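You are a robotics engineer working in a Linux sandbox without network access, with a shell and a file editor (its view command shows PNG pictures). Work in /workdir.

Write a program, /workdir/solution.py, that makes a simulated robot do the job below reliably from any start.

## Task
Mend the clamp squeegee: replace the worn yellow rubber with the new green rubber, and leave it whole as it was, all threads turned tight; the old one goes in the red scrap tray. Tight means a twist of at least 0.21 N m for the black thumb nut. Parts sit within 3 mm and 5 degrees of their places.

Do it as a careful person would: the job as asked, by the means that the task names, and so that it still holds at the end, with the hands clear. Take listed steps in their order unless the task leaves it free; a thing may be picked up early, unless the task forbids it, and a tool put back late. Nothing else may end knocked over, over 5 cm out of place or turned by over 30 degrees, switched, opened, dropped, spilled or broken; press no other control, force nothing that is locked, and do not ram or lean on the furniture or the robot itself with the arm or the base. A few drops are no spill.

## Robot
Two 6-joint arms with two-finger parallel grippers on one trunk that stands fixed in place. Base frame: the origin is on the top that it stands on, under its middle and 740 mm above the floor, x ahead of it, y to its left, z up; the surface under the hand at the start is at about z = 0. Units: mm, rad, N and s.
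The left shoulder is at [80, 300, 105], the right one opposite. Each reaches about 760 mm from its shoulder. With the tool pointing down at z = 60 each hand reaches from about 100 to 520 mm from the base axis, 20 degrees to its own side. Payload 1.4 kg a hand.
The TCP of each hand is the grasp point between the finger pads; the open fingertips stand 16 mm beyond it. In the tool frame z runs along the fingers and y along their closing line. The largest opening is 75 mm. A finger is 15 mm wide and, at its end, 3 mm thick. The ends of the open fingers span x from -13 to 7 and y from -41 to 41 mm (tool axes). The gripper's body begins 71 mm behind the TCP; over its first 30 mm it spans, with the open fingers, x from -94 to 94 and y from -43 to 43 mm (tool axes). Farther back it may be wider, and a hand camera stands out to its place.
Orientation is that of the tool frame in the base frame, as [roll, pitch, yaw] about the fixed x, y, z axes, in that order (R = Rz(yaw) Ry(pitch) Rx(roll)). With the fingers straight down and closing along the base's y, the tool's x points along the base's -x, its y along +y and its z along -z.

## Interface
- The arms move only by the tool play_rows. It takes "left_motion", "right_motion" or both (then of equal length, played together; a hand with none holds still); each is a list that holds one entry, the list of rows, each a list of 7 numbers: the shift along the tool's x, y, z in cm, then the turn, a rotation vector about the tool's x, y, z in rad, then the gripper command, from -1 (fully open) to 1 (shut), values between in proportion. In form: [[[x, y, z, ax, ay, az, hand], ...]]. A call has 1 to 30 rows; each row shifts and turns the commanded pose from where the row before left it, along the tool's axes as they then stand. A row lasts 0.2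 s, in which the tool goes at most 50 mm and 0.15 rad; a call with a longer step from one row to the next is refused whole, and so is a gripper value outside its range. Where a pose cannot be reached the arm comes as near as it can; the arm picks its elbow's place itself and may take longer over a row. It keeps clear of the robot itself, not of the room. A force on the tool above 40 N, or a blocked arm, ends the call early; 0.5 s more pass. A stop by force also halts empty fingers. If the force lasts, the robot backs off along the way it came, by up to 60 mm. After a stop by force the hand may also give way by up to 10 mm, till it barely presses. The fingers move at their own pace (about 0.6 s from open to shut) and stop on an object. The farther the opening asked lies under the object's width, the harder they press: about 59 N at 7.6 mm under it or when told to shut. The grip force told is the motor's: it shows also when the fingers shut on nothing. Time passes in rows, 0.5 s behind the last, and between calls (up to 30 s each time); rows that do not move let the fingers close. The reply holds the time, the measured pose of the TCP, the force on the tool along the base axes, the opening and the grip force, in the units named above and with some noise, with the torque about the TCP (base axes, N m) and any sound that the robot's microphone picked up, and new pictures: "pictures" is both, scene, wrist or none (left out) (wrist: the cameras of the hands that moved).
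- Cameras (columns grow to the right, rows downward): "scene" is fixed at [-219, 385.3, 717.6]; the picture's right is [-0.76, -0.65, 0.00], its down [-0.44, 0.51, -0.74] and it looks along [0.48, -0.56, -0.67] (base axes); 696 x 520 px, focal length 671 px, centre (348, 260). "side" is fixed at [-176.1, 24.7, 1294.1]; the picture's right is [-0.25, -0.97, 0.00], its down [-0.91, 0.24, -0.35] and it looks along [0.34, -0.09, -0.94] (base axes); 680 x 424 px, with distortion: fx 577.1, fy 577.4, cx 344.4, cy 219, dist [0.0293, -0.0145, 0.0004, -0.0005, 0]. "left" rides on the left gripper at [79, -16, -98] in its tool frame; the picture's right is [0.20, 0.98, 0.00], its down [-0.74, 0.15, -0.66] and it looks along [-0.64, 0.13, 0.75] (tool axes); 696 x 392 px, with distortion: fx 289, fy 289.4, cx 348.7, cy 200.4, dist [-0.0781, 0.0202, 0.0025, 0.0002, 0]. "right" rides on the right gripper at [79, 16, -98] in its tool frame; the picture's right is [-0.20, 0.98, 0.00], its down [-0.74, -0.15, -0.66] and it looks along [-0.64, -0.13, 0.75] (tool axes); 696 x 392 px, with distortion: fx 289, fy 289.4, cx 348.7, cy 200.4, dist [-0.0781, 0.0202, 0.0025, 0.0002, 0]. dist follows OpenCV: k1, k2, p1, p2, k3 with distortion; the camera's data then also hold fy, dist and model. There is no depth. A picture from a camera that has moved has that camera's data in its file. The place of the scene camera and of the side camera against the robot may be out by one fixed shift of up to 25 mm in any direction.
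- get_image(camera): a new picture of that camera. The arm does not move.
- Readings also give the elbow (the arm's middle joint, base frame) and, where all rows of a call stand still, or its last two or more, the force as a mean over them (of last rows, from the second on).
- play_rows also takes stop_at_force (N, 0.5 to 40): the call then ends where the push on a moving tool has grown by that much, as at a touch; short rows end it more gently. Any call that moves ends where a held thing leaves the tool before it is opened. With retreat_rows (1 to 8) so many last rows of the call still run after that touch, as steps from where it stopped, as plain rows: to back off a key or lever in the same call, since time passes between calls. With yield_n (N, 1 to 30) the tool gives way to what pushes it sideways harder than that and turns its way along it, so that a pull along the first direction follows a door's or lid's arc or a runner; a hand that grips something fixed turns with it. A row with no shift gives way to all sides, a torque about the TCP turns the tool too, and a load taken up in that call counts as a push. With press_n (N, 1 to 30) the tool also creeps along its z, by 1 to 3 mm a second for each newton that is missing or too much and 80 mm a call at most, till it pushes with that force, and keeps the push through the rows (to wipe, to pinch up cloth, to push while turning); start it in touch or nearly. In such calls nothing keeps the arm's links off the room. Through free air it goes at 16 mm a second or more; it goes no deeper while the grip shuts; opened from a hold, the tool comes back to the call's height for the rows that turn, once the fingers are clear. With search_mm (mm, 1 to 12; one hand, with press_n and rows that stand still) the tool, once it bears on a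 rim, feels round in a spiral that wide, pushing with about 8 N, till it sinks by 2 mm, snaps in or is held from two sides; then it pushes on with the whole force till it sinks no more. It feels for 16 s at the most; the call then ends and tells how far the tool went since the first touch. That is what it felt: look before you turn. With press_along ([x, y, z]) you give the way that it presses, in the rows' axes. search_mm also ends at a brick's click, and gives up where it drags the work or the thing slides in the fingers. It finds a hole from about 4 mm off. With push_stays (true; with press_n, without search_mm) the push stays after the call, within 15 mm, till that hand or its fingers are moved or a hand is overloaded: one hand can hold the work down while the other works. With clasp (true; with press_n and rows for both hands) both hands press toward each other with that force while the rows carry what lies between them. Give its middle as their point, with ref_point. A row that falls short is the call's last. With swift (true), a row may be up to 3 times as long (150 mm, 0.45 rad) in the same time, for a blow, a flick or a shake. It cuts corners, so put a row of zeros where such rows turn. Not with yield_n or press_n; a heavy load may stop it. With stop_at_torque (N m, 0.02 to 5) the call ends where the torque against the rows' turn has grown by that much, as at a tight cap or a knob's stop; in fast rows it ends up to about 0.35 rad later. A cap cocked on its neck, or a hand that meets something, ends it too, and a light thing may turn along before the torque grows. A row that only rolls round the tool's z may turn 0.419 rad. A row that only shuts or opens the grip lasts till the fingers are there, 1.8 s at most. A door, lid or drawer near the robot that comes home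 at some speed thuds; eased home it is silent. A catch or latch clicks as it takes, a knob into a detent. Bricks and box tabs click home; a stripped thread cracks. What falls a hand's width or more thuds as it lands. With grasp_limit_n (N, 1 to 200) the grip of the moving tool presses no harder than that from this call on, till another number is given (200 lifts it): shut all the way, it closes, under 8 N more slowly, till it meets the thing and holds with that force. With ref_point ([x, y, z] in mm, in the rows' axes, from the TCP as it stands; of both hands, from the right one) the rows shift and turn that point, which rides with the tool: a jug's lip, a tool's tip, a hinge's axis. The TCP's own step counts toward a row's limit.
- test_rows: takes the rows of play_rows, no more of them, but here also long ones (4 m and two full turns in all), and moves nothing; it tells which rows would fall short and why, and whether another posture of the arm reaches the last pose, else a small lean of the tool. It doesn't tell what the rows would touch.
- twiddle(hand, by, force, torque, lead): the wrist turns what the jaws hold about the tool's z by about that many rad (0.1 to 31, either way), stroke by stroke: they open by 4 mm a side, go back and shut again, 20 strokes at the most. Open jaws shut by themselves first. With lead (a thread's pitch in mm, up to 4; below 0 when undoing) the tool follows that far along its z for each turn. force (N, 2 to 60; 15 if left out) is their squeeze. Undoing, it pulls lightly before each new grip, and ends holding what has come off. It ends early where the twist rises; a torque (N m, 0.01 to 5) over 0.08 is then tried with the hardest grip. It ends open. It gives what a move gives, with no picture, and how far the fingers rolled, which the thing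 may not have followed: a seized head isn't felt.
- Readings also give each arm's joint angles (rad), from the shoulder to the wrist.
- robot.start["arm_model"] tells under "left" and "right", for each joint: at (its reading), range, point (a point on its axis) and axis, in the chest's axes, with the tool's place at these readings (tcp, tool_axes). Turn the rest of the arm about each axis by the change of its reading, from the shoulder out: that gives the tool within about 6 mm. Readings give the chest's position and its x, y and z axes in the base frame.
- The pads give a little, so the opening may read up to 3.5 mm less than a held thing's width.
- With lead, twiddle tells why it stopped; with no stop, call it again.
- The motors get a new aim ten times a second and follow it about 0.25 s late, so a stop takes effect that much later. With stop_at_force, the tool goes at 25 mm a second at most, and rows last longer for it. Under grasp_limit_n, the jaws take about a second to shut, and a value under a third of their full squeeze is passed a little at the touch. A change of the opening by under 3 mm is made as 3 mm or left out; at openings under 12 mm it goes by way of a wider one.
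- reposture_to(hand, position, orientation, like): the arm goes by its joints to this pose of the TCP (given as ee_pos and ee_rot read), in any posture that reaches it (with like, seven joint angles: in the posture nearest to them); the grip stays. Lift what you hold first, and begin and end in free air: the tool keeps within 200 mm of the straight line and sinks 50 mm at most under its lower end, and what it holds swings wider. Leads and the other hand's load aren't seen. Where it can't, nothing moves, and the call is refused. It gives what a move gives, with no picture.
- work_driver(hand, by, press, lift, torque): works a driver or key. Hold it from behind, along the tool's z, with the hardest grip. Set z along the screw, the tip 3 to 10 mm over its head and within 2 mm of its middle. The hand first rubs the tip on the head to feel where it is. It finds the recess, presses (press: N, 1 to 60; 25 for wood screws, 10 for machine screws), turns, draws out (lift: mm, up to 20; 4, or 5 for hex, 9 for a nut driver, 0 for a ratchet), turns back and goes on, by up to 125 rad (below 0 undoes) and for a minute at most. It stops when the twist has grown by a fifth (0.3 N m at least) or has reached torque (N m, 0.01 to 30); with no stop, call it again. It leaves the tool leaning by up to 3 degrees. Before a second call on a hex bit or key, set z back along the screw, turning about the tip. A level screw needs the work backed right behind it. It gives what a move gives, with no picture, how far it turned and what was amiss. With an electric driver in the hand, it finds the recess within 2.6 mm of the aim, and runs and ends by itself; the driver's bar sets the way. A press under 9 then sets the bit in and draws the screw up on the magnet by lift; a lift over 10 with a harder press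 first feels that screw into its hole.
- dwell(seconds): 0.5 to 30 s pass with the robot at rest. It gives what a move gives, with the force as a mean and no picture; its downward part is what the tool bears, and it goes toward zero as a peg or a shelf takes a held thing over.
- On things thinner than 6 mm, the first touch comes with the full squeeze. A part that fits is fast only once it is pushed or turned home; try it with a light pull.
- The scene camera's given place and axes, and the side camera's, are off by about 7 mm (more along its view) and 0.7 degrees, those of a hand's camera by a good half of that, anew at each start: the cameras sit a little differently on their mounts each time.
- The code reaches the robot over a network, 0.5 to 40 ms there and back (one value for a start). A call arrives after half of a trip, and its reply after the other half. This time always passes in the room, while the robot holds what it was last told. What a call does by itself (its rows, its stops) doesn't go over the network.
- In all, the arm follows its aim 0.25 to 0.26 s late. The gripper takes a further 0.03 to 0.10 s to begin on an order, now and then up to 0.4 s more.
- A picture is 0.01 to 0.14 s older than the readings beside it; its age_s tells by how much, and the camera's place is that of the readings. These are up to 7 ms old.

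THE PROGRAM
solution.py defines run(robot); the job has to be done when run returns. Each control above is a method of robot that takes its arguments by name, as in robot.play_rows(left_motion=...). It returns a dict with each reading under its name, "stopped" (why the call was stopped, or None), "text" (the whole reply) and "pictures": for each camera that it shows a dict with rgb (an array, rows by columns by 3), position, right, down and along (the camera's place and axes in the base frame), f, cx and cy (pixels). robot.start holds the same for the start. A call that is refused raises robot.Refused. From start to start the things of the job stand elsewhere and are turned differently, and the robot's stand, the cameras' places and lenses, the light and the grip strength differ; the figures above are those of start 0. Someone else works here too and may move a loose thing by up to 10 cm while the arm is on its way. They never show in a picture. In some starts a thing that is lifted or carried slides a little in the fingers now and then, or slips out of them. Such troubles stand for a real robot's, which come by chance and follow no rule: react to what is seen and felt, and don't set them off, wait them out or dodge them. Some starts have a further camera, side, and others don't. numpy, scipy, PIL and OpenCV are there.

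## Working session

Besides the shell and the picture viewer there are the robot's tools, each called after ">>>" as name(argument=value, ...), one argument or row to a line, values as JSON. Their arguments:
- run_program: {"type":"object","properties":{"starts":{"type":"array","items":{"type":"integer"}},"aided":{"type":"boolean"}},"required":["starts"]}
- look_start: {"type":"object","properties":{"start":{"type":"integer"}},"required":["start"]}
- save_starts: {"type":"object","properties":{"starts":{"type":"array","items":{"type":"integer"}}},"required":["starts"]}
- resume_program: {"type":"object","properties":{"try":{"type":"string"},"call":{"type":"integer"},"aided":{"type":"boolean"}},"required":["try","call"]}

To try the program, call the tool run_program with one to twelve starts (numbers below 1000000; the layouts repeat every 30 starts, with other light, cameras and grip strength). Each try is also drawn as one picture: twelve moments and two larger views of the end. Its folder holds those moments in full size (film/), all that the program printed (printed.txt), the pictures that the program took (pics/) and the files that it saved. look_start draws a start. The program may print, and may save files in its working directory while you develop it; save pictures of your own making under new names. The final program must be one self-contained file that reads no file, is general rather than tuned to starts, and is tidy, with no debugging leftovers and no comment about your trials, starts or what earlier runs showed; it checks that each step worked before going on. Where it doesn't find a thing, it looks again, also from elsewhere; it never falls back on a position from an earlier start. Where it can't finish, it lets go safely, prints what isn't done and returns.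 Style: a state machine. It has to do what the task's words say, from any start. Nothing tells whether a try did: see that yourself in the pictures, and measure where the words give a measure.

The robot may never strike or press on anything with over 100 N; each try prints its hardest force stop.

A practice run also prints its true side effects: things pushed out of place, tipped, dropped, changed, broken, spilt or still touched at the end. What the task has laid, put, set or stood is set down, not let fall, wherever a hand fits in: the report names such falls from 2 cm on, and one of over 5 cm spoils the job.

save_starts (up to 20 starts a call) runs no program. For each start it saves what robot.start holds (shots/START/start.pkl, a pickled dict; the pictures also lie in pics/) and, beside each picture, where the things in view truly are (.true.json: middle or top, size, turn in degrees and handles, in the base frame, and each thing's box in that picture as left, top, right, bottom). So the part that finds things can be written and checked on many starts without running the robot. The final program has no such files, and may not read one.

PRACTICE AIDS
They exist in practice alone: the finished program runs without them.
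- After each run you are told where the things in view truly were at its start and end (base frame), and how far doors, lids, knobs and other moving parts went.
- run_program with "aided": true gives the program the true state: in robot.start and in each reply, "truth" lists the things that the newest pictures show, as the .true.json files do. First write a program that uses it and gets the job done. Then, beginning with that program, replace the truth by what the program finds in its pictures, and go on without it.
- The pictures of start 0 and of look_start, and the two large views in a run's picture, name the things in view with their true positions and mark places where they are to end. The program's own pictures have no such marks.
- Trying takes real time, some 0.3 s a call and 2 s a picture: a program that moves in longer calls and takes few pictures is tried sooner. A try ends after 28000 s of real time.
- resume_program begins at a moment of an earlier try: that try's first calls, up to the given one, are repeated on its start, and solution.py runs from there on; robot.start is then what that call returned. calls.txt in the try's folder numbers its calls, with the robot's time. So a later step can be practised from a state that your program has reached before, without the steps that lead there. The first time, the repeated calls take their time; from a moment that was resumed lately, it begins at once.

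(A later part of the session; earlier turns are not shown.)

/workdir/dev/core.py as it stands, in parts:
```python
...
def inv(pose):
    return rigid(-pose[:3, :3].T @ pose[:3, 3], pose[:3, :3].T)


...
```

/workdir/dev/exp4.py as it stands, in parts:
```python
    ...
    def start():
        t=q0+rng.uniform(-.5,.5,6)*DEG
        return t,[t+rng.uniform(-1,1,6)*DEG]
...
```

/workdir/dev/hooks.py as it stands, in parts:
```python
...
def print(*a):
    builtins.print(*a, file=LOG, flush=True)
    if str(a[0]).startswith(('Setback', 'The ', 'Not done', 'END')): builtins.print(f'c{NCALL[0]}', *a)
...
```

```bash
cd /workdir && ls runs/039_start167/pics | head -4; python3 - <<'E'
import json,glob,numpy as np
for s in (167,163):
    print('start',s)
    for f in sorted(glob.glob(f'runs/039_start{s}/pics/*right*.json')):
        d=json.load(open(f))
        try:
            R=np.array([d['right'],d['down'],d['along']]).T
        except KeyError:
            print(d); break
        M=np.array([[-0.20,0.98,0],[-0.74,-0.15,-0.66],[-0.64,-0.13,0.75]]).T
        T=R@np.linalg.inv(M); p=np.array(d['position'])-T@[79,16,-98]
        if p[2]<48 and p[0]<285 and -215<p[1]<-70:
            print(f.split('/')[-1],p.round(),round(np.degrees(np.arctan2(-T[1,0],-T[0,0]))))
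E
```

```text
000_left.json
000_left.png
000_right.json
000_right.png
start 167
096_right.json [ 222. -167.   28.] 37
175_right.json [ 223. -107.   30.] 47
221_right.json [ 285. -128.   33.] 86
222_right.json [ 284. -128.   33.] 86
283_right.json [ 285. -129.   32.] 86
322_right.json [ 223. -169.   29.] 35
323_right.json [ 222. -169.   28.] 35
324_right.json [ 223. -169.   37.] 35
347_right.json [ 224. -109.   29.] 54
348_right.json [ 223. -109.   29.] 54
349_right.json [ 224. -107.   29.] 54
350_right.json [ 224. -107.   29.] 54
351_right.json [ 223. -108.   39.] 54
start 163
094_right.json [ 255. -174.   28.] 34
171_right.json [ 259. -115.   29.] 44
313_right.json [ 255. -175.   29.] 37
314_right.json [ 255. -175.   29.] 37
315_right.json [ 255. -175.   38.] 37
338_right.json [ 260. -115.   29.] 39
340_right.json [ 260. -115.   29.] 39
341_right.json [ 260. -114.   36.] 39
```

>>> run_program(
  starts=[20,21,22,23,24,25,26,27,28,29],
)

```text
start 20: the program ran to its end; ended at 856 s after 475 calls; force stops 0; side effects: none; picture: runs/040_start20/film.png
truly, at the start (base frame, mm): new green rubber middle [333.0, 239.0, 22.0], turned 2.0 degrees; clamp bar middle [366.0, -85.0, 32.0], turned -88.0 degrees; black thumb nut middle [363.0, -25.0, 46.0], turned -88.0 degrees; black thumb nut middle [368.0, -145.0, 46.0], turned -88.0 degrees; worn yellow rubber middle [355.0, -86.0, 21.0], turned -88.0 degrees; red scrap tray top [356.0, -356.0, 13.0], turned 2.0 degrees; red scrap tray middle [356.0, -356.0, 20.0], turned 2.0 degrees; squeegee handle middle [403.0, -84.0, 28.0], turned -88.0 degrees; squeegee board middle [345.0, -86.0, 9.0], turned -88.0 degrees; squeegee leaflet middle [615.0, -50.0, 133.0], turned -88.0 degrees
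truly, at the end (base frame, mm): new green rubber middle [356.0, -85.0, 21.0], turned -89.0 degrees; clamp bar middle [365.0, -83.0, 32.0], turned -88.0 degrees; black thumb nut middle [363.0, -24.0, 46.0], turned 0.0 degrees; black thumb nut middle [367.0, -144.0, 46.0], turned -13.0 degrees; worn yellow rubber middle [355.0, -359.0, 18.0], turned -178.0 degrees; red scrap tray top [356.0, -356.0, 13.0], turned 2.0 degrees; red scrap tray middle [356.0, -356.0, 20.0], turned 2.0 degrees; squeegee handle middle [402.0, -83.0, 28.0], turned -88.0 degrees; squeegee board middle [345.0, -86.0, 9.0], turned -88.0 degrees; squeegee leaflet middle [615.0, -50.0, 133.0], turned -88.0 degrees
Setback (put the clamp bar back): the clamp bar is not where it was
The left nut is tight at 0.35 N m.
The right nut is tight at 0.41 N m.
The squeegee is mended.

start 21: the program ran to its end; ended at 827 s after 453 calls; force stops 0; side effects: none; picture: runs/040_start21/film.png
truly, at the start (base frame, mm): new green rubber middle [315.0, 153.0, 22.0], turned -7.0 degrees; clamp bar middle [298.0, -172.0, 32.0], turned -97.0 degrees; black thumb nut middle [305.0, -113.0, 46.0], turned -97.0 degrees; black thumb nut middle [291.0, -232.0, 46.0], turned -97.0 degrees; worn yellow rubber middle [288.0, -171.0, 21.0], turned -97.0 degrees; red scrap tray top [247.0, -438.0, 13.0], turned -7.0 degrees; squeegee leaflet middle [533.0, -290.0, 133.0], turned -94.0 degrees; squeegee handle middle [335.0, -177.0, 28.0], turned -97.0 degrees; squeegee board middle [278.0, -170.0, 9.0], turned -97.0 degrees; red scrap tray middle [247.0, -438.0, 20.0], turned -7.0 degrees
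truly, at the end (base frame, mm): new green rubber middle [288.0, -170.0, 21.0], turned -97.0 degrees; clamp bar middle [298.0, -173.0, 32.0], turned -97.0 degrees; black thumb nut middle [305.0, -113.0, 46.0], turned -19.0 degrees; black thumb nut middle [290.0, -232.0, 46.0], turned -18.0 degrees; worn yellow rubber middle [247.0, -438.0, 18.0], turned 173.0 degrees; red scrap tray top [247.0, -438.0, 13.0], turned -7.0 degrees; squeegee leaflet middle [533.0, -290.0, 133.0], turned -94.0 degrees; squeegee handle middle [335.0, -177.0, 28.0], turned -97.0 degrees; squeegee board middle [278.0, -170.0, 9.0], turned -97.0 degrees; red scrap tray middle [247.0, -438.0, 20.0], turned -7.0 degrees
The left nut is tight at 0.38 N m.
The right nut is tight at 0.41 N m.
The squeegee is mended.

start 22: the program ran to its end; ended at 831 s after 459 calls; force stops 0; side effects: none; picture: runs/040_start22/film.png
truly, at the start (base frame, mm): new green rubber middle [353.0, 188.0, 22.0], turned -7.0 degrees; clamp bar middle [335.0, -137.0, 32.0], turned -97.0 degrees; black thumb nut middle [341.0, -78.0, 46.0], turned -97.0 degrees; black thumb nut middle [327.0, -197.0, 46.0], turned -97.0 degrees; worn yellow rubber middle [325.0, -136.0, 21.0], turned -97.0 degrees; red scrap tray top [283.0, -403.0, 13.0], turned -7.0 degrees; squeegee handle middle [372.0, -142.0, 28.0], turned -97.0 degrees; red scrap tray middle [283.0, -403.0, 20.0], turned -7.0 degrees; squeegee leaflet middle [570.0, -185.0, 133.0], turned -97.0 degrees; squeegee board middle [315.0, -135.0, 9.0], turned -97.0 degrees
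truly, at the end (base frame, mm): new green rubber middle [325.0, -137.0, 21.0], turned -97.0 degrees; clamp bar middle [334.0, -138.0, 32.0], turned -97.0 degrees; black thumb nut middle [342.0, -78.0, 46.0], turned -20.0 degrees; black thumb nut middle [327.0, -197.0, 46.0], turned -35.0 degrees; worn yellow rubber middle [281.0, -404.0, 18.0], turned 173.0 degrees; red scrap tray top [283.0, -403.0, 13.0], turned -7.0 degrees; squeegee handle middle [372.0, -142.0, 28.0], turned -97.0 degrees; red scrap tray middle [283.0, -403.0, 20.0], turned -7.0 degrees; squeegee leaflet middle [570.0, -185.0, 133.0], turned -97.0 degrees; squeegee board middle [314.0, -135.0, 9.0], turned -97.0 degrees
The left nut is tight at 0.38 N m.
The right nut is tight at 0.51 N m.
The squeegee is mended.

start 23: the program ran to its end; ended at 815 s after 451 calls; force stops 0; side effects: none; picture: runs/040_start23/film.png
truly, at the start (base frame, mm): new green rubber middle [325.0, 228.0, 22.0], turned 1.0 degrees; clamp bar middle [353.0, -97.0, 32.0], turned -89.0 degrees; black thumb nut middle [351.0, -37.0, 46.0], turned -89.0 degrees; black thumb nut middle [354.0, -156.0, 46.0], turned -89.0 degrees; worn yellow rubber middle [343.0, -97.0, 21.0], turned -89.0 degrees; red scrap tray top [339.0, -367.0, 13.0], turned 1.0 degrees; red scrap tray middle [339.0, -367.0, 20.0], turned 1.0 degrees; squeegee handle middle [390.0, -96.0, 28.0], turned -89.0 degrees; squeegee board middle [333.0, -97.0, 9.0], turned -89.0 degrees; squeegee leaflet middle [596.0, -76.0, 133.0], turned -91.0 degrees
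truly, at the end (base frame, mm): new green rubber middle [343.0, -95.0, 21.0], turned -89.0 degrees; clamp bar middle [352.0, -95.0, 32.0], turned -89.0 degrees; black thumb nut middle [352.0, -35.0, 46.0], turned -2.0 degrees; black thumb nut middle [353.0, -155.0, 46.0], turned -9.0 degrees; worn yellow rubber middle [338.0, -368.0, 18.0], turned -179.0 degrees; red scrap tray top [339.0, -367.0, 13.0], turned 1.0 degrees; red scrap tray middle [339.0, -367.0, 20.0], turned 1.0 degrees; squeegee handle middle [390.0, -95.0, 28.0], turned -89.0 degrees; squeegee board middle [333.0, -97.0, 9.0], turned -89.0 degrees; squeegee leaflet middle [596.0, -76.0, 133.0], turned -91.0 degrees
The left nut is tight at 0.38 N m.
The right nut is tight at 0.44 N m.
The squeegee is mended.

start 24: the program ran to its end; ended at 796 s after 442 calls; force stops 0; side effects: none; picture: runs/040_start24/film.png
truly, at the start (base frame, mm): new green rubber middle [289.0, 183.0, 22.0], turned -1.0 degrees; clamp bar middle [305.0, -142.0, 32.0], turned -91.0 degrees; black thumb nut middle [306.0, -82.0, 46.0], turned -91.0 degrees; black thumb nut middle [304.0, -202.0, 46.0], turned -91.0 degrees; worn yellow rubber middle [295.0, -142.0, 21.0], turned -91.0 degrees; red scrap tray top [281.0, -412.0, 13.0], turned -1.0 degrees; squeegee handle middle [342.0, -143.0, 28.0], turned -91.0 degrees; red scrap tray middle [281.0, -412.0, 20.0], turned -1.0 degrees; squeegee board middle [285.0, -142.0, 9.0], turned -91.0 degrees; squeegee leaflet middle [564.0, -91.0, 133.0], turned -92.0 degrees; type board middle [475.0, -173.0, -130.0], turned -86.0 degrees
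truly, at the end (base frame, mm): new green rubber middle [294.0, -141.0, 21.0], turned -91.0 degrees; clamp bar middle [305.0, -142.0, 32.0], turned -91.0 degrees; black thumb nut middle [306.0, -82.0, 46.0], turned -11.0 degrees; black thumb nut middle [304.0, -202.0, 46.0], turned -5.0 degrees; worn yellow rubber middle [280.0, -414.0, 18.0], turned 179.0 degrees; red scrap tray top [281.0, -412.0, 13.0], turned -1.0 degrees; squeegee handle middle [342.0, -143.0, 28.0], turned -91.0 degrees; red scrap tray middle [281.0, -412.0, 20.0], turned -1.0 degrees; squeegee board middle [285.0, -142.0, 9.0], turned -91.0 degrees; squeegee leaflet middle [564.0, -91.0, 133.0], turned -92.0 degrees; type board middle [475.0, -173.0, -130.0], turned -86.0 degrees
The left nut is tight at 0.36 N m.
The right nut is tight at 0.35 N m.
The squeegee is mended.

start 25: the program ran to its end; ended at 1093 s after 491 calls; force stops 0; side effects: none; picture: runs/040_start25/film.png
truly, at the start (base frame, mm): new green rubber middle [210.0, 34.0, 22.0], turned 40.0 degrees; clamp bar middle [433.0, -203.0, 32.0], turned -50.0 degrees; black thumb nut middle [394.0, -157.0, 46.0], turned -50.0 degrees; black thumb nut middle [471.0, -250.0, 46.0], turned -50.0 degrees; worn yellow rubber middle [425.0, -210.0, 21.0], turned -50.0 degrees; red scrap tray top [590.0, -424.0, 13.0], turned 40.0 degrees; squeegee board middle [417.0, -216.0, 9.0], turned -50.0 degrees; squeegee handle middle [462.0, -180.0, 28.0], turned -50.0 degrees; red scrap tray middle [590.0, -424.0, 20.0], turned 40.0 degrees; squeegee leaflet middle [594.0, -2.0, 133.0], turned -52.0 degrees
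truly, at the end (base frame, mm): new green rubber middle [210.0, 34.0, 22.0], turned 40.0 degrees; clamp bar middle [484.0, -339.0, 15.0], turned -171.0 degrees; black thumb nut middle [368.0, -239.0, 17.0], turned -46.0 degrees; black thumb nut middle [407.0, -285.0, 17.0], turned -43.0 degrees; worn yellow rubber middle [605.0, -431.0, 18.0], turned -141.0 degrees; red scrap tray top [603.0, -435.0, 13.0], turned 38.0 degrees; squeegee board middle [417.0, -216.0, 9.0], turned -50.0 degrees; squeegee handle middle [461.0, -180.0, 28.0], turned -50.0 degrees; red scrap tray middle [603.0, -435.0, 20.0], turned 38.0 degrees; squeegee leaflet middle [597.0, -13.0, 133.0], turned -52.0 degrees
Setback (lay the worn rubber in the scrap tray): the scrap tray is not under the hand
Setback (lay the worn rubber in the scrap tray): the scrap tray is not under the hand
Setback (lay the worn rubber in the scrap tray): the scrap tray is not under the hand
Setback (lay the worn rubber in the scrap tray): the scrap tray is not under the hand
Setback (lay the worn rubber in the scrap tray): the scrap tray is not under the hand
Setback (lay the worn rubber in the scrap tray): the worn rubber is nowhere to be seen
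Setback (lay the worn rubber in the scrap tray): the worn rubber is nowhere to be seen
Setback (lay the worn rubber in the scrap tray): the worn rubber is nowhere to be seen
Setback (lay the worn rubber in the scrap tray): the worn rubber is nowhere to be seen
Setback (lay the worn rubber in the scrap tray): the worn rubber is nowhere to be seen
Setback (lay the worn rubber in the scrap tray): the worn rubber is nowhere to be seen
Setback (lay the worn rubber in the scrap tray): the worn rubber is nowhere to be seen
Setback (lay the worn rubber in the scrap tray): the worn rubber is nowhere to be seen
Not done: lay the worn rubber in the scrap tray; put the new rubber on the studs; put the clamp bar back; start the right nut; start the left nut; tighten the left nut; tighten the right nut; check the mended squeegee

start 26: the program ran to its end; ended at 864 s after 467 calls; force stops 0; side effects: none; picture: runs/040_start26/film.png
truly, at the start (base frame, mm): new green rubber middle [300.0, 219.0, 22.0], turned 3.0 degrees; clamp bar middle [335.0, -104.0, 32.0], turned -87.0 degrees; black thumb nut middle [332.0, -44.0, 46.0], turned -87.0 degrees; black thumb nut middle [338.0, -164.0, 46.0], turned -87.0 degrees; worn yellow rubber middle [325.0, -105.0, 21.0], turned -87.0 degrees; red scrap tray top [328.0, -375.0, 13.0], turned 3.0 degrees; red scrap tray middle [328.0, -375.0, 20.0], turned 3.0 degrees; squeegee handle middle [373.0, -103.0, 28.0], turned -87.0 degrees; squeegee board middle [315.0, -105.0, 9.0], turned -87.0 degrees; squeegee leaflet middle [586.0, -27.0, 133.0], turned -84.0 degrees
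truly, at the end (base frame, mm): new green rubber middle [326.0, -104.0, 21.0], turned -88.0 degrees; clamp bar middle [336.0, -105.0, 32.0], turned -87.0 degrees; black thumb nut middle [333.0, -45.0, 46.0], turned -7.0 degrees; black thumb nut middle [338.0, -165.0, 46.0], turned -4.0 degrees; worn yellow rubber middle [327.0, -374.0, 18.0], turned -177.0 degrees; red scrap tray top [327.0, -375.0, 13.0], turned 3.0 degrees; red scrap tray middle [327.0, -375.0, 20.0], turned 3.0 degrees; squeegee handle middle [373.0, -103.0, 28.0], turned -88.0 degrees; squeegee board middle [315.0, -105.0, 9.0], turned -87.0 degrees; squeegee leaflet middle [586.0, -27.0, 133.0], turned -84.0 degrees
The left nut is tight at 0.42 N m.
The right nut is tight at 0.36 N m.
The squeegee is mended.

start 27: the program ran to its end; ended at 846 s after 477 calls; force stops 0; side effects: none; picture: runs/040_start27/film.png
truly, at the start (base frame, mm): new green rubber middle [299.0, 208.0, 22.0], turned 6.0 degrees; clamp bar middle [354.0, -113.0, 32.0], turned -84.0 degrees; black thumb nut middle [347.0, -53.0, 46.0], turned -84.0 degrees; black thumb nut middle [360.0, -173.0, 46.0], turned -84.0 degrees; worn yellow rubber middle [344.0, -114.0, 21.0], turned -84.0 degrees; red scrap tray top [363.0, -384.0, 13.0], turned 6.0 degrees; red scrap tray middle [363.0, -384.0, 20.0], turned 6.0 degrees; squeegee handle middle [391.0, -109.0, 28.0], turned -84.0 degrees; squeegee board middle [334.0, -115.0, 9.0], turned -84.0 degrees; squeegee leaflet middle [601.0, -126.0, 133.0], turned -87.0 degrees
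truly, at the end (base frame, mm): new green rubber middle [344.0, -113.0, 21.0], turned -84.0 degrees; clamp bar middle [354.0, -113.0, 32.0], turned -84.0 degrees; black thumb nut middle [347.0, -52.0, 46.0], turned 2.0 degrees; black thumb nut middle [359.0, -172.0, 46.0], turned -5.0 degrees; worn yellow rubber middle [364.0, -383.0, 18.0], turned -174.0 degrees; red scrap tray top [362.0, -384.0, 13.0], turned 6.0 degrees; red scrap tray middle [362.0, -384.0, 20.0], turned 6.0 degrees; squeegee handle middle [390.0, -108.0, 28.0], turned -84.0 degrees; squeegee board middle [334.0, -115.0, 9.0], turned -84.0 degrees; squeegee leaflet middle [601.0, -126.0, 133.0], turned -87.0 degrees
Setback (put the new rubber on the studs): the left arm stopped in row 11 (left hand): the held thing left the tool; the commanded pose is now the measured one
The left nut is tight at 0.35 N m.
The right nut is tight at 0.36 N m.
The squeegee is mended.

start 28: the program ran to its end; ended at 875 s after 465 calls; force stops 0; side effects: none; picture: runs/040_start28/film.png
truly, at the start (base frame, mm): new green rubber middle [313.0, 260.0, 22.0], turned 6.0 degrees; clamp bar middle [369.0, -61.0, 32.0], turned -84.0 degrees; black thumb nut middle [363.0, -2.0, 46.0], turned -84.0 degrees; black thumb nut middle [376.0, -121.0, 46.0], turned -84.0 degrees; worn yellow rubber middle [359.0, -62.0, 21.0], turned -84.0 degrees; red scrap tray top [379.0, -332.0, 13.0], turned 6.0 degrees; red scrap tray middle [379.0, -332.0, 20.0], turned 6.0 degrees; squeegee handle middle [407.0, -57.0, 28.0], turned -84.0 degrees; squeegee board middle [349.0, -63.0, 9.0], turned -84.0 degrees; squeegee leaflet middle [635.0, -56.0, 133.0], turned -84.0 degrees
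truly, at the end (base frame, mm): new green rubber middle [360.0, -61.0, 21.0], turned -84.0 degrees; clamp bar middle [370.0, -61.0, 32.0], turned -84.0 degrees; black thumb nut middle [363.0, -1.0, 46.0], turned -13.0 degrees; black thumb nut middle [375.0, -120.0, 46.0], turned -7.0 degrees; worn yellow rubber middle [379.0, -334.0, 18.0], turned -174.0 degrees; red scrap tray top [379.0, -332.0, 13.0], turned 6.0 degrees; red scrap tray middle [379.0, -332.0, 20.0], turned 6.0 degrees; squeegee handle middle [407.0, -57.0, 28.0], turned -84.0 degrees; squeegee board middle [349.0, -64.0, 9.0], turned -84.0 degrees; squeegee leaflet middle [635.0, -56.0, 133.0], turned -84.0 degrees
The left nut is tight at 0.38 N m.
The right nut is tight at 0.39 N m.
The squeegee is mended.

start 29: the program ran to its end; ended at 846 s after 458 calls; force stops 0; side effects: none; picture: runs/040_start29/film.png
truly, at the start (base frame, mm): new green rubber middle [284.0, 246.0, 22.0], turned 7.0 degrees; clamp bar middle [343.0, -74.0, 32.0], turned -83.0 degrees; black thumb nut middle [335.0, -15.0, 46.0], turned -83.0 degrees; black thumb nut middle [350.0, -134.0, 46.0], turned -83.0 degrees; worn yellow rubber middle [333.0, -75.0, 21.0], turned -83.0 degrees; red scrap tray top [355.0, -345.0, 13.0], turned 7.0 degrees; red scrap tray middle [355.0, -345.0, 20.0], turned 7.0 degrees; squeegee handle middle [380.0, -70.0, 28.0], turned -83.0 degrees; squeegee board middle [323.0, -77.0, 9.0], turned -83.0 degrees; squeegee leaflet middle [607.0, -84.0, 133.0], turned -82.0 degrees
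truly, at the end (base frame, mm): new green rubber middle [333.0, -74.0, 21.0], turned -83.0 degrees; clamp bar middle [343.0, -73.0, 32.0], turned -83.0 degrees; black thumb nut middle [335.0, -13.0, 46.0], turned 10.0 degrees; black thumb nut middle [349.0, -133.0, 46.0], turned 2.0 degrees; worn yellow rubber middle [355.0, -346.0, 18.0], turned -173.0 degrees; red scrap tray top [355.0, -345.0, 13.0], turned 7.0 degrees; red scrap tray middle [355.0, -345.0, 20.0], turned 7.0 degrees; squeegee handle middle [379.0, -69.0, 28.0], turned -84.0 degrees; squeegee board middle [323.0, -77.0, 9.0], turned -83.0 degrees; squeegee leaflet middle [607.0, -84.0, 133.0], turned -82.0 degrees
The left nut is tight at 0.36 N m.
The right nut is tight at 0.40 N m.
The squeegee is mended.
```

View /workdir/runs/040_start25/film.png

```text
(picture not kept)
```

```bash
cd /workdir && cp solution.py dev/solution_v3_final.py && cp -r dev/src dev/src_v3; ls runs/040_start25/pics | grep png | tr '\n' ' '; sed -n 170,300p runs/040_start25/calls.txt | tr '\n' ';'; cat dev/build.sh; ls dev
```

```text
000_left.png 000_right.png 000_scene.png 000_side.png 001_left.png 004_right.png 005_right.png 007_right.png 008_right.png 012_right.png 019_right.png 025_right.png 040_right.png 041_right.png 059_right.png 068_right.png 077_right.png 079_right.png 080_right.png 087_right.png 092_right.png 094_right.png 097_right.png 099_right.png 100_right.png 102_right.png 113_right.png 127_right.png 129_right.png 130_right.png 146_right.png 166_right.png 167_right.png 172_right.png 174_right.png 176_right.png 178_right.png 190_right.png 191_right.png 192_right.png 193_right.png 195_right.png 197_right.png 198_right.png 200_right.png 202_right.png 203_right.png 213_right.png 214_right.png 215_right.png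 216_right.png 217_right.png 218_right.png 221_right.png 222_right.png 224_right.png 226_right.png 229_right.png 230_right.png 239_right.png 240_right.png 241_right.png 242_right.png 244_right.png 245_right.png 247_right.png 249_right.png 252_right.png 254_right.png 256_right.png 257_right.png 266_right.png 267_right.png 269_right.png 270_right.png 271_right.png 272_right.png 273_right.png 275_right.png 278_right.png 279_right.png 281_right.png 283_right.png 285_right.png 286_right.png 296_right.png 297_right.png 298_right.png 299_right.png 300_right.png 301_right.png 302_right.png 305_right.png 307_right.png 308_right.png 309_right.png 311_right.png 313_right.png 315_right.png 316_right.png 318_right.png 319_right.png 320_right.png 329_right.png 330_right.png 331_right.png 332_right.png 333_right.png 334_right.png 337_right.png 339_right.png 340_right.png 341_right.png 342_right.png 347_right.png 348_right.png 350_right.png 351_right.png 352_right.png 353_right.png 354_right.png 356_left.png 358_left.png 359_left.png 361_right.png 375_right.png 376_right.png 377_right.png 379_right.png 381_left.png 382_left.png 383_left.png 385_right.png 400_right.png 401_right.png 402_right.png 403_right.png 405_left.png 406_left.png 407_left.png 410_right.png 424_right.png 425_right.png 426_right.png 427_right.png 429_left.png 431_left.png 432_left.png 434_right.png 448_right.png 449_right.png 450_right.png 451_right.png 454_left.png 455_left.png 456_left.png 458_right.png 472_right.png 473_right.png 474_right.png 475_right.png 478_left.png 479_left.png 480_left.png 482_right.png 496_right.png 497_right.png 498_right.png 500_right.png 502_left.png 503_left.png 504_left.png 506_right.png 520_right.png 521_right.png 523_right.png 524_right.png 526_left.png 527_left.png 528_left.png 530_right.png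 170 346.1 s test_rows;171 346.1 s test_rows;172 346.2 s test_rows;173 346.2 s test_rows;174 346.3 s test_rows;175 346.3 s test_rows;176 346.4 s test_rows;177 346.4 s test_rows;178 350.1 s play_rows;179 354.1 s play_rows;180 357.8 s play_rows;181 359.9 s play_rows;182 363.6 s play_rows;183 370.6 s play_rows;184 371.0 s test_rows;185 373.6 s play_rows;186 375.8 s play_rows;187 382.7 s play_rows;188 385.9 s play_rows;189 388.1 s play_rows;190 389.6 s play_rows;191 390.8 s play_rows;192 393.2 s play_rows;193 397.3 s play_rows;194 397.8 s test_rows;195 397.8 s test_rows;196 397.9 s test_rows;197 397.9 s test_rows;198 397.9 s test_rows;199 398.0 s test_rows;200 398.0 s test_rows;201 398.1 s test_rows;202 401.8 s play_rows;203 405.8 s play_rows;204 409.0 s play_rows;205 412.6 s play_rows;206 414.8 s play_rows;207 416.4 s play_rows;208 423.4 s play_rows;209 426.8 s play_rows;210 427.2 s test_rows;211 428.5 s play_rows;212 435.6 s play_rows;213 438.9 s play_rows;214 441.3 s play_rows;215 442.9 s play_rows;216 444.1 s play_rows;217 446.6 s play_rows;218 450.7 s play_rows;219 451.2 s test_rows;220 451.2 s test_rows;221 451.3 s test_rows;222 451.3 s test_rows;223 451.4 s test_rows;224 451.4 s test_rows;225 451.4 s test_rows;226 451.5 s test_rows;227 455.2 s play_rows;228 459.0 s play_rows;229 462.6 s play_rows;230 465.8 s play_rows;231 469.0 s play_rows;232 471.2 s play_rows;233 472.8 s play_rows;234 479.6 s play_rows;235 483.2 s play_rows;236 483.6 s test_rows;237 484.9 s play_rows;238 486.6 s play_rows;239 493.5 s play_rows;240 496.8 s play_rows;241 499.2 s play_rows;242 500.8 s play_rows;243 502.0 s play_rows;244 504.5 s play_rows;245 508.6 s play_rows;246 509.0 s test_rows;247 509.1 s test_rows;248 509.1 s test_rows;249 509.1 s test_rows;250 509.2 s test_rows;251 509.2 s test_rows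;252 509.3 s test_rows;253 509.3 s test_rows;254 513.1 s play_rows;255 516.9 s play_rows;256 520.1 s play_rows;257 523.7 s play_rows;258 526.9 s play_rows;259 529.1 s play_rows;260 530.7 s play_rows;261 537.5 s play_rows;262 541.1 s play_rows;263 541.5 s test_rows;264 543.2 s play_rows;265 545.3 s play_rows;266 547.6 s play_rows;267 554.5 s play_rows;268 557.5 s play_rows;269 559.5 s play_rows;270 561.1 s play_rows;271 562.3 s play_rows;272 564.7 s play_rows;273 568.7 s play_rows;274 573.1 s play_rows;275 576.7 s play_rows;276 580.5 s play_rows;277 581.0 s test_rows;278 581.0 s test_rows;279 581.1 s test_rows;280 581.1 s test_rows;281 581.1 s test_rows;282 581.2 s test_rows;283 581.2 s test_rows;284 581.3 s test_rows;285 585.0 s play_rows;286 589.1 s play_rows;287 592.8 s play_rows;288 596.0 s play_rows;289 598.4 s play_rows;290 600.0 s play_rows;291 607.0 s play_rows;292 610.5 s play_rows;293 610.9 s test_rows;294 612.2 s play_rows;295 613.8 s play_rows;296 615.4 s play_rows;297 617.1 s play_rows;298 620.5 s play_rows;299 621.4 s play_rows;300 625.6 s play_rows;#!/bin/bash
# usage: build.sh [RESUME_PKL] [UNTIL] [extra.py]
cd /workdir/dev
cat src/[a-z]_*.py dbg.py > core.py
( cat src/[a-z]_*.py dbg.py hooks.py $3; echo "RESUME='$1'; UNTIL='$2'; QUIET=${QUIET:-0}" ) > ../solution.py
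python3 -m pyflakes ../solution.py 2>/dev/null | head; python3 -c "import ast;ast.parse(open('/workdir/solution.py').read())"
an1.py
an2.py
an3.py
an4.py
an5.py
an6.py
base0.py
brief.sh
build.sh
conv.py
core.py
dbg.py
dimfit.py
e1.py
ed.py
exp1.py
exp2.py
exp3.py
exp4.py
exp5.py
exp6.py
expbase.py
flip.pkl
hooks.py
kin.py
mk_ep.py
mont.py
moved.py
off.py
seg.sh
solution_v3_final.py
src
src_v1
src_v2a
src_v2b
src_v2c
src_v2d
src_v2e
src_v2f
src_v3
stress.py
t1.py
t2.py
t3.py
t4.py
t_cast.py
t_col.py
t_col2.py
t_ep.py
t_flip.py
t_l.py
t_lim.py
t_merit.py
t_nut.py
t_plan.py
t_reg.py
t_s.py
t_search.py
t_slide.py
t_sv.py
t_true.py
t_u.py
t_v.py
vis0.py
vis1.py
x1.py
x2.py
x3.py
x4.py
x5.py
```

>>> save_starts(
  starts=[20,21,22,23,24,25,26,27,28,29,55,85,115],
)

```text
shots/20: start.pkl, pics/000_scene.true.json, pics/000_right.true.json, pics/000_left.true.json, pics/000_side.true.json
shots/21: start.pkl, pics/000_scene.true.json, pics/000_right.true.json, pics/000_left.true.json, pics/000_side.true.json
shots/22: start.pkl, pics/000_scene.true.json, pics/000_right.true.json, pics/000_left.true.json, pics/000_side.true.json
shots/23: start.pkl, pics/000_scene.true.json, pics/000_right.true.json, pics/000_left.true.json, pics/000_side.true.json
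shots/24: start.pkl, pics/000_scene.true.json, pics/000_right.true.json, pics/000_left.true.json, pics/000_side.true.json
shots/25: start.pkl, pics/000_scene.true.json, pics/000_right.true.json, pics/000_left.true.json, pics/000_side.true.json
shots/26: start.pkl, pics/000_scene.true.json, pics/000_right.true.json, pics/000_left.true.json, pics/000_side.true.json
shots/27: start.pkl, pics/000_scene.true.json, pics/000_right.true.json, pics/000_left.true.json, pics/000_side.true.json
shots/28: start.pkl, pics/000_scene.true.json, pics/000_right.true.json, pics/000_left.true.json, pics/000_side.true.json
shots/29: start.pkl, pics/000_scene.true.json, pics/000_right.true.json, pics/000_left.true.json, pics/000_side.true.json
shots/55: start.pkl, pics/000_scene.true.json, pics/000_right.true.json, pics/000_left.true.json, pics/000_side.true.json
shots/85: start.pkl, pics/000_scene.true.json, pics/000_right.true.json, pics/000_left.true.json, pics/000_side.true.json
shots/115: start.pkl, pics/000_scene.true.json, pics/000_right.true.json, pics/000_left.true.json, pics/000_side.true.json
```

```bash
cd /workdir/dev && cat mont.py; echo ------; cat hooks.py; echo ------; cat t_plan.py; echo -----; cat dbg.py; cat ed.py
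```

```text
import sys
from PIL import Image, ImageDraw
def mont(files,out,cols=3,scale=1.0,crop=None):
    ims=[Image.open(f).convert('RGB') if isinstance(f,str) else Image.fromarray(f) for f in files]
    if crop: ims=[i.crop(crop) for i in ims]
    w=int(max(i.width for i in ims)*scale);h=int(max(i.height for i in ims)*scale)
    W=Image.new('RGB',(w*min(cols,len(ims)),h*((len(ims)+cols-1)//cols)))
    for k,i in enumerate(ims):
        i=i.resize((int(i.width*scale),int(i.height*scale)),Image.LANCZOS)
        if isinstance(files[k],str): ImageDraw.Draw(i).text((4,4),files[k].split('/')[-1],fill=(255,0,255))
        W.paste(i,(w*(k%cols),h*(k//cols)))
    W.save(out)
if __name__=='__main__':
    mont(sys.argv[3:],'/workdir/tmp/m.png',int(sys.argv[1]),float(sys.argv[2]))
------
import sys, types, traceback, builtins
LOG = open('log.txt', 'w')
def print(*a):
    builtins.print(*a, file=LOG, flush=True)
    if str(a[0]).startswith(('Setback', 'The ', 'Not done', 'END')): builtins.print(f'c{NCALL[0]}', *a)
_accept, _play, _rises, _taccept, _add = Update.accept, Arm.play, Bench.squeegee_rises, Trial.accept, Search.add
LAST = [None]
def callers(skip=('fit', 'look', 'watch', 'move', 'play', 'play2', 'grip', 'step', 'run', 'main', '<lambda>', 'callers', 'work')):
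    return '/'.join([f.name for f in traceback.extract_stack() if f.filename.endswith('solution.py') and f.name not in skip][-2:])
def accept(self):
    arm = LAST[0] = self.arm
    prior = dict(errors=arm.errors, doubt=arm.doubt, sighted_at=arm.sighted_at, things={t.name: (t.pose, t.doubt) for t in self.scene.things})
    image = overlay(self); _accept(self); n = snap(self, arm, prior, image)
    print(f'  #{n}', ps(arm.tool(), 1), ms(self), 's%.0f' % self.strain,
          ('load' + ps(arm.load.place()) + ' in' + ps(arm.load.grasp @ arm.load.pose) + ' H' + ps(self.scene.handle.pose)) if arm.load else '')
    if ORIGIN: print('     T', true_places())
def taccept(self):
    _taccept(self); print(f'  #{snap(self, LAST[0], None, overlay(self))} try', ms(self), ps(self.place))
def add(self, view, camera):
    b = _add(self, view, camera); print('  try lead', ms(b), ps(b.place)); return b
def rises(self, arm):
    out = _rises(self, arm)
    if arm.force[2] <= -3: print('  RISES', [out])
    return out
Update.accept, Trial.accept, Search.add = accept, taccept, add
def play(self, commands, *a, **k):
    out = _play(self, commands, *a, **k); r = self.reply; s = self.side
    print(f"{r['time_s']:.0f} c{NCALL[0]} {s[0]} {callers()}", ps(self.tool(), 1), 'd', ps(inv(self.aim() @ DOWN) @ self.tool(), 1), 'F', np.round(r.get(s + '_mean force', self.force), 1), 'Mz', r[s + '_moment'][2], 'w', self.width, r[s + '_grasp_force'],
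          'STOP ' + str(out) if out else '', ' '.join(f'{k}={v}' for k, v in r.items() if 'sound' in k or 'heard' in k))
    return out
Arm.play, Bench.squeegee_rises = play, rises
NCALL, TRUTH, ORIGIN = [0], [[]], []
def true_places():
    if not ORIGIN: return ''
    return ' '.join('%s(%.0f %.0f %.0f y%.0f t%.0f)' % (t['name'][:4], *apply(inv(ORIGIN[0]), t['centre']), t['yaw'] + 90 - yaw_of(ORIGIN[0]) / DEG, t['tilt']) for t in TRUTH[0] if 'centre' in t and 'board' not in t['name'] and 'leaf' not in t['name'])
class Counting:
    def __init__(s, robot): s.r = robot; s.start = robot.start; s.Refused = robot.Refused
    def __getattr__(s, name):
        f = getattr(s.r, name)
        def g(**k):
            NCALL[0] += 1; r = f(**k)
            if r.get('truth'): TRUTH[0] = r['truth']
            odd = [l for l in r['text'].split('\n') if ('sound' in l or 'heard' in l or 'short' in l) and 'truth' not in l]
            if odd: print('   TEXT', odd)
            return r
        return g
def attach(job, robot): job.robot = job.left.robot = job.right.robot = robot
_step = Job.step
def step(self):
    robot = self.robot; attach(self, None); pickle.dump((self, NCALL[0], robot.start), open(f'cp_{NCALL[0]:03d}_{self.state.name}.pkl', 'wb')); attach(self, robot)
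    print('=====', self.state.name, 'call', NCALL[0])
    if self.state.name == UNTIL: raise SystemExit
    return _step(self)
Job.step = step
def upgrade(job, robot):
    fresh = Job(robot)
    for a, b in [(job, fresh), *zip(job.arms, fresh.arms)]:
        for k, v in b.__dict__.items(): a.__dict__.setdefault(k, v)
    for a, b in zip(job.things, fresh.things):
        a.__dict__ = {**b.__dict__, **{k: a.__dict__[k] for k in ('pose', 'holder', 'match', 'lost', 'doubt')}}
    job.setbacks = dict.fromkeys(State, 0)
def run(robot):
    m = types.ModuleType(__name__); m.__dict__.update(globals()); sys.modules[__name__] = m
    robot = Counting(robot)
    if RESUME:
        job, NCALL[0], robot.start = pickle.load(open(RESUME, 'rb')); attach(job, robot); upgrade(job, robot)
    else: job = Job(robot)
    ORIGIN.extend(at(*t['centre'][:2], 0, (t['yaw'] + 90) * DEG) for t in robot.start.get('truth', []) if t['name'] == 'clamp bar')
    try: main(job)
    except SystemExit: pass
    finally: LOG.flush()
def main(job):
    while job.state not in (State.DONE, State.FAILED): job.step()
    print('END', job.state.name, {k.name: v for k, v in job.setbacks.items() if v})
------
from off import *
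import json,glob,time
def setup(n,dx=0,dy=0):
    J=Job(Fake(n))
    t=json.load(open(glob.glob(f'../shots/{n}/pics/*scene.true.json')[0])); t=t['things'] if isinstance(t,dict) else t
    b={x['name']:x for x in t}['clamp bar']
    for A in J.arms: A.assume_board(at(b['centre'][0]+dx,b['centre'][1]+dy,0,(b['yaw']+90)*DEG))
    return J
def park(J,part):
    for A in J.arms:
        g=J.grasp_for(A,part,part.parking)
        if g is not None: break
    else: return 'NONE'
    part.pose,part.holder,A.load=inv(g),A,part
    t=time.time(); goal=J.free_place(A); part.pose,part.holder,A.load=goal,None,None
    return f'{A.side[0]} y{g[1,3]:.0f} -> {goal[0,3]:.0f},{goal[1,3]:.0f},{yaw_of(goal)/DEG:.0f} ({time.time()-t:.1f}s)'
def fit_ok(J,p):
    g=J.grasp_for(J.right,p,at(z=PLATE_TOP)); return g is not None and p.can_be_fitted_with(g)
if __name__=='__main__':
  for n,dx,dy in [(n,0,0) for n in range(20)]+[(11,15,15),(7,-15,-15),(7,70,0),(10,-20,20)]:
    J=setup(n,dx,dy); o=[park(J,p) for p in (*J.nuts,J.bar)]
    g=J.grasp_for(J.right,J.old,J.tray.pose@at(10,0,4)); J.old.pose=J.tray.pose@at(10,0,4)
    print(n,o,g is not None and g[1,3],'direct' if fit_ok(J,J.new) else park(J,J.new),[fit_ok(J,p) for p in (J.new,J.bar,*J.nuts)])
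-----

# ---- development hooks
import pickle, os, time, copy
np.set_printoptions(precision=2, suppress=True, linewidth=220)
U6 = np.array([1, 1, 1, 1 / DEG, 1 / DEG, 1 / DEG])
FITS = []
SHORT = {'board': 'B', 'handle': 'H', 'scrap tray': 'T', 'worn rubber': 'old', 'new rubber': 'new', 'clamp bar': 'bar', 'right nut': 'n0', 'left nut': 'n1'}
def ps(T, tool=False):
    T = T @ DOWN if tool else T
    if tilt_of(T) > 2.6: return '(%.1f %.1f %.1f | upside %.0f)' % (*T[:3, 3], tilt_of(T) / DEG)
    e = to_twist(at(yaw=-yaw_of(T)) @ T)[3:] / DEG
    return '(%.1f %.1f %.1f | %.1f %.1f %.1f)' % (*T[:3, 3], e[0], e[1], yaw_of(T) / DEG)
def ms(fit):
    if isinstance(fit, Trial): return f"{SHORT[fit.thing.name]}:{fit.match:.2f} {np.round(fit.matches, 2)} m{fit.merit:.2f}"
    return ' '.join(f"{SHORT[t.name]}:{m:.2f}{'!' if t in fit.missed and m <= FAIR else ''}" for (t, m), f in zip(fit.matches.items(), fit.fitting) if len(f) >= 24)
def overlay(fit, s=1.25, k=-1):
    trial = isinstance(fit, Trial); view = fit.sights[k][0] if trial else fit.view
    im = cv2.resize(np.clip(view.rgb * np.where(view.hidden > 0, 0.8, 1)[..., None], 0, 255).astype(np.uint8), None, fx=s, fy=s, interpolation=cv2.INTER_CUBIC)
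    parts = list(zip(fit.edges, fit.linearise(fit.change), fit.fitting))
    for f, (miss, _), fitting in [parts[k]] if trial else parts:
        for u, n, w, e, ok in zip(f[1], f[2], f[3], miss, fitting):
            p = u + n * e
            cv2.circle(im, tuple(np.int32((p + .5) * s)), 0 if w == 0 else 1, (0, 255, 255) if w == 0 else (0, 0, 255) if ok else (255, 0, 255), -1)
    return im
def snap(fit, arm, prior, image):
    n = len(FITS); FITS.append(None)
    os.makedirs('fit', exist_ok=True)
    pickle.dump(dict(side=arm.side, pic=arm.reply['pictures'][arm.side], tool=arm.tool(), mount=arm.mount, width=arm.width, prior=prior,
                     joints=arm.joints, gain=arm.gain, errors=arm.errors, things={t.name: (t.place(), bool(t.holder), t.match) for t in fit.scene.things}), open(f'fit/{n:03d}.pkl', 'wb'))
    cv2.imwrite(f'fit/{n:03d}.jpg', image[..., ::-1], [1, 92])
    return n
def sub(f,a,b):
    f='/workdir/dev/src/'+[x for x in __import__('os').listdir('/workdir/dev/src') if x.startswith(f+'_')][0]
    s=open(f).read(); assert s.count(a)==1,(f,a,s.count(a)); open(f,'w').write(s.replace(a,b))
```

```bash
cd /workdir/dev && cat off.py; python3 - <<'E'
import json,glob,pickle,numpy as np
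for n in [*range(30),55,85,115]:
    try: s=pickle.load(open(f'../shots/{n}/start.pkl','rb'))
    except Exception as e: print(n,e); continue
    T={}
    for f in glob.glob(f'../shots/{n}/pics/*.true.json'):
        t=json.load(open(f)); t=t['things'] if isinstance(t,dict) else t
        T.update({x['name']:x for x in t if 'centre' in x})
    b=T['clamp bar']; a=np.radians(b['yaw']+90); R=np.array([[np.cos(a),-np.sin(a)],[np.sin(a),np.cos(a)]])
    B=lambda p:(R.T@(np.array(p[:2])-b['centre'][:2])).round()
    l=T.get('squeegee leaflet')
    print(n,np.round(b['centre'][:2]),round(b['yaw']+90),'leaf',B(l['centre']),round(l['yaw']-b['yaw']),'L',np.round(s['left_ee_pos']),B(s['left_ee_pos']),'R',np.round(s['right_ee_pos']),B(s['right_ee_pos']),'base',B([0,0]))
print(l)
E
python3 mont.py 2 1 ../shots/55/pics/000_{scene,side,left,right}.png
```

```text
from core import *
from scipy.optimize import least_squares
from mont import mont
class Fake:
    def __init__(s,n): s.start=pickle.load(open(f'/workdir/shots/{n%30}/start.pkl','rb'))
    def test_rows(s,**k): return dict(text='')
_f={}
GAINS=pickle.load(open('/workdir/tmp/gains.pkl','rb')) if os.path.exists('/workdir/tmp/gains.pkl') else {}
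def state(run,i,prior=False,gain=not os.environ.get('NOGAIN')):
    f=pickle.load(open(f'/workdir/runs/{run}/fit/{i:03d}.pkl','rb'))
    n=int(run.split('start')[1].split('_')[0])%30
    n=n if n<20 else 0
    if n not in _f: _f[n]=Fake(n)
    J=Job(_f[n]); A=getattr(J,f['side']); A.joints,A.errors,A.mount,A.width=f['joints'],f['errors'].copy(),f['mount'],f['width']; A.plan=A.sighted_at=A.joints
    if gain: A.gain=f.get('gain',GAINS.get((int(run.split('start')[1].split('_')[0]),f['side']),A.gain))
    A.reply=dict(pictures={f['side']:f['pic']}); A.doubt=np.diag((A.ERROR_DRIFT*2+1e-4)**2)
    for t in J.things:
        P,held,m=f['things'][t.name]; t.pose=P
        if held: t.holder=A; A.load=t; t.pose=inv(A.tool())@P; t.doubt=t.spread(1,1,1,1); t.conform(A.width)
    if prior:
        p=f['prior']; A.errors,A.doubt,A.sighted_at=p['errors'],p['doubt'],p['sighted_at']
        for t in J.things: t.pose,t.doubt=p['things'][t.name]
    return J,A,A.view()
def rays(v,U):
    K=np.array([[v.focal[0],0,v.centre[0]],[0,v.focal[1],v.centre[1]],[0,0,1]])
    n=cv2.undistortPointsIter(np.array(U,float).reshape(-1,1,2),K,np.array(v.dist,float),None,None,(3,30,1e-9)).reshape(-1,2);return np.c_[n,np.ones(len(n))]

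def crop(fit,thing,r=45,s=4):
    im=overlay(fit,s); c=fit.view.project(apply(fit.in_camera(fit.change)[thing],thing.corners.mean(0)))
    im=cv2.copyMakeBorder(im,r*s,r*s,r*s,r*s,cv2.BORDER_CONSTANT); x,y=np.int32(np.clip(c,0,fit.view.size-1)*s)
    im=im[y:y+2*r*s,x:x+2*r*s].copy(); cv2.putText(im,'%.2f'%fit.matches[thing],(4,16),0,.55,(255,255,255),2); return im
def sheet(ims,cols=5):
    ims=list(ims)+[np.zeros_like(ims[0])]*(-len(ims)%cols)
    cv2.imwrite('/workdir/tmp/m.png',np.vstack([np.hstack(ims[i:i+cols]) for i in range(0,len(ims),cols)])[...,::-1])
if os.environ.get('OLDNUT'):
    def _j(self, points, kinds, fitting):
        fits = shares(kinds, fitting)
        if 'hole' in fits: return min(fits['hole'], fitting.mean() + 0.1)
        return min(fits.get('hub', 0), fitting.mean())
    Nut.judge=_j; Nut.showing=Thing.showing
0 [ 306. -115.] -2 leaf [235.  59.] 1 L [396. 296. 117.] [ 75. 413.] R [ 397. -296.  120.] [  97. -177.] base [-310.  104.]
1 [ 299. -156.] -5 leaf [266. -20.] -2 L [397. 296. 115.] [ 58. 459.] R [ 397. -296.  120.] [ 110. -131.] base [-311.  129.]
2 [ 301. -178.] -5 leaf [258.   1.] 3 L [396. 296. 115.] [ 53. 480.] R [ 397. -296.  120.] [ 106. -109.] base [-315.  151.]
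3 [ 342. -107.] 5 leaf [261. -26.] 0 L [398. 296. 114.] [ 91. 397.] R [ 397. -295.  120.] [  38. -192.] base [-331.  136.]
4 [ 345. -173.] 0 leaf [254. -61.] 2 L [398. 296. 118.] [ 53. 468.] R [ 397. -296.  120.] [  52. -123.] base [-345.  173.]
5 [ 312. -167.] 3 leaf [243.  10.] 0 L [396. 296. 115.] [108. 457.] R [ 397. -296.  120.] [  78. -133.] base [-303.  183.]
6 [ 311. -177.] -7 leaf [248.  -5.] 4 L [395. 296. 115.] [ 26. 479.] R [ 397. -295.  120.] [ 100. -107.] base [-330.  138.]
7 [ 296. -200.] -6 leaf [255.  -1.] 2 L [396. 295. 114.] [ 48. 503.] R [ 398. -295.  120.] [111. -84.] base [-315.  168.]
8 [ 363. -135.] 2 leaf [244. -24.] 3 L [397. 295. 115.] [ 49. 429.] R [ 397. -295.  120.] [  29. -161.] base [-358.  148.]
9 [ 334. -114.] 4 leaf [251.  95.] -4 L [397. 296. 115.] [ 91. 405.] R [ 397. -296.  120.] [  50. -186.] base [-325.  137.]
10 [ 305. -100.] 5 leaf [251.  -6.] -3 L [396. 296. 115.] [125. 387.] R [ 397. -296.  120.] [  75. -203.] base [-295.  126.]
11 [366. -76.] 6 leaf [249. -27.] -3 L [398. 295. 104.] [ 71. 366.] R [ 398. -296.  120.] [   9. -222.] base [-356.  114.]
12 [ 314. -101.] 6 leaf [265.  16.] -1 L [397. 296. 119.] [124. 386.] R [ 397. -296.  124.] [  62. -202.] base [-302.  133.]
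13 [ 328. -125.] -3 leaf [260. -43.] 4 L [397. 295. 116.] [ 47. 423.] R [ 396. -296.  121.] [  77. -167.] base [-334.  108.]
14 [ 338. -103.] 2 leaf [248. -31.] 0 L [398. 296. 117.] [ 74. 396.] R [ 397. -295.  120.] [  53. -194.] base [-334.  115.]
15 [ 348. -100.] 5 leaf [250. -23.] -5 L [396. 295. 115.] [ 82. 390.] R [ 398. -296.  120.] [  32. -200.] base [-338.  130.]
16 [358. -90.] 3 leaf [247. -26.] -4 L [397. 296. 114.] [ 59. 383.] R [ 398. -296.  119.] [  29. -208.] base [-353.  109.]
17 [ 298. -127.] -2 leaf [246.  20.] -2 L [396. 295. 115.] [ 83. 425.] R [ 397. -296.  120.] [ 105. -165.] base [-302.  117.]
18 [ 315. -129.] 0 leaf [256.  50.] -2 L [397. 295. 115.] [ 82. 424.] R [ 397. -296.  120.] [  82. -167.] base [-315.  129.]
19 [ 322. -123.] -4 leaf [254. -19.] -1 L [399. 296. 120.] [ 48. 423.] R [ 397. -296.  120.] [  87. -167.] base [-330.  100.]
20 [366. -85.] 2 leaf [250.  26.] 0 L [396. 296. 116.] [ 43. 379.] R [ 398. -296.  120.] [  24. -211.] base [-363.   98.]
21 [ 298. -172.] -7 leaf [248. -88.] 3 L [397. 295. 115.] [ 42. 476.] R [ 397. -295.  120.] [ 113. -110.] base [-317.  134.]
22 [ 335. -137.] -7 leaf [239. -19.] 0 L [397. 296. 105.] [  9. 437.] R [ 398. -296.  120.] [  81. -150.] base [-349.   95.]
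23 [353. -97.] 1 leaf [243.  17.] -2 L [397. 296. 116.] [ 51. 392.] R [ 397. -295.  120.] [  40. -199.] base [-351.  103.]
24 [ 305. -142.] -1 leaf [258.  56.] -1 L [397. 295. 115.] [ 85. 439.] R [ 397. -296.  120.] [  95. -152.] base [-307.  137.]
25 [ 433. -203.] 40 leaf [253.  50.] -2 L [398. 296. 118.] [294. 404.] R [ 396. -296.  124.] [-88. -47.] base [-201.  434.]
26 [ 335. -104.] 3 leaf [255.  64.] 3 L [398. 296. 115.] [ 83. 396.] R [ 396. -296.  120.] [  51. -195.] base [-329.  121.]
27 [ 354. -113.] 6 leaf [244. -39.] -3 L [397. 296. 115.] [ 86. 402.] R [ 398. -295.  120.] [  25. -186.] base [-340.  149.]
28 [369. -61.] 6 leaf [265. -23.] 0 L [394. 296. 115.] [ 63. 352.] R [ 398. -296.  120.] [   4. -237.] base [-361.   99.]
29 [343. -74.] 7 leaf [261. -42.] 1 L [395. 295. 115.] [ 97. 360.] R [ 396. -295.  121.] [  26. -226.] base [-331.  115.]
55 [ 433. -203.] 40 leaf [253.  50.] -2 L [398. 296. 118.] [294. 405.] R [ 396. -296.  123.] [-88. -47.] base [-201.  434.]
85 [ 433. -203.] 40 leaf [253.  50.] -2 L [398. 296. 118.] [293. 405.] R [ 396. -296.  124.] [-88. -47.] base [-201.  434.]
115 [ 433. -203.] 40 leaf [253.  50.] -2 L [398. 296. 118.] [294. 405.] R [ 396. -296.  124.] [-88. -47.] base [-201.  434.]
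{'name': 'squeegee leaflet', 'centre': [594.0, -2.0, 133.0], 'size': [420.0, 193.0, 265.0], 'yaw': -52.0, 'tilt': 0, 'foot_top_z': [0.0, 265.0], 'box': [-17, 34, 227, 411]}
```

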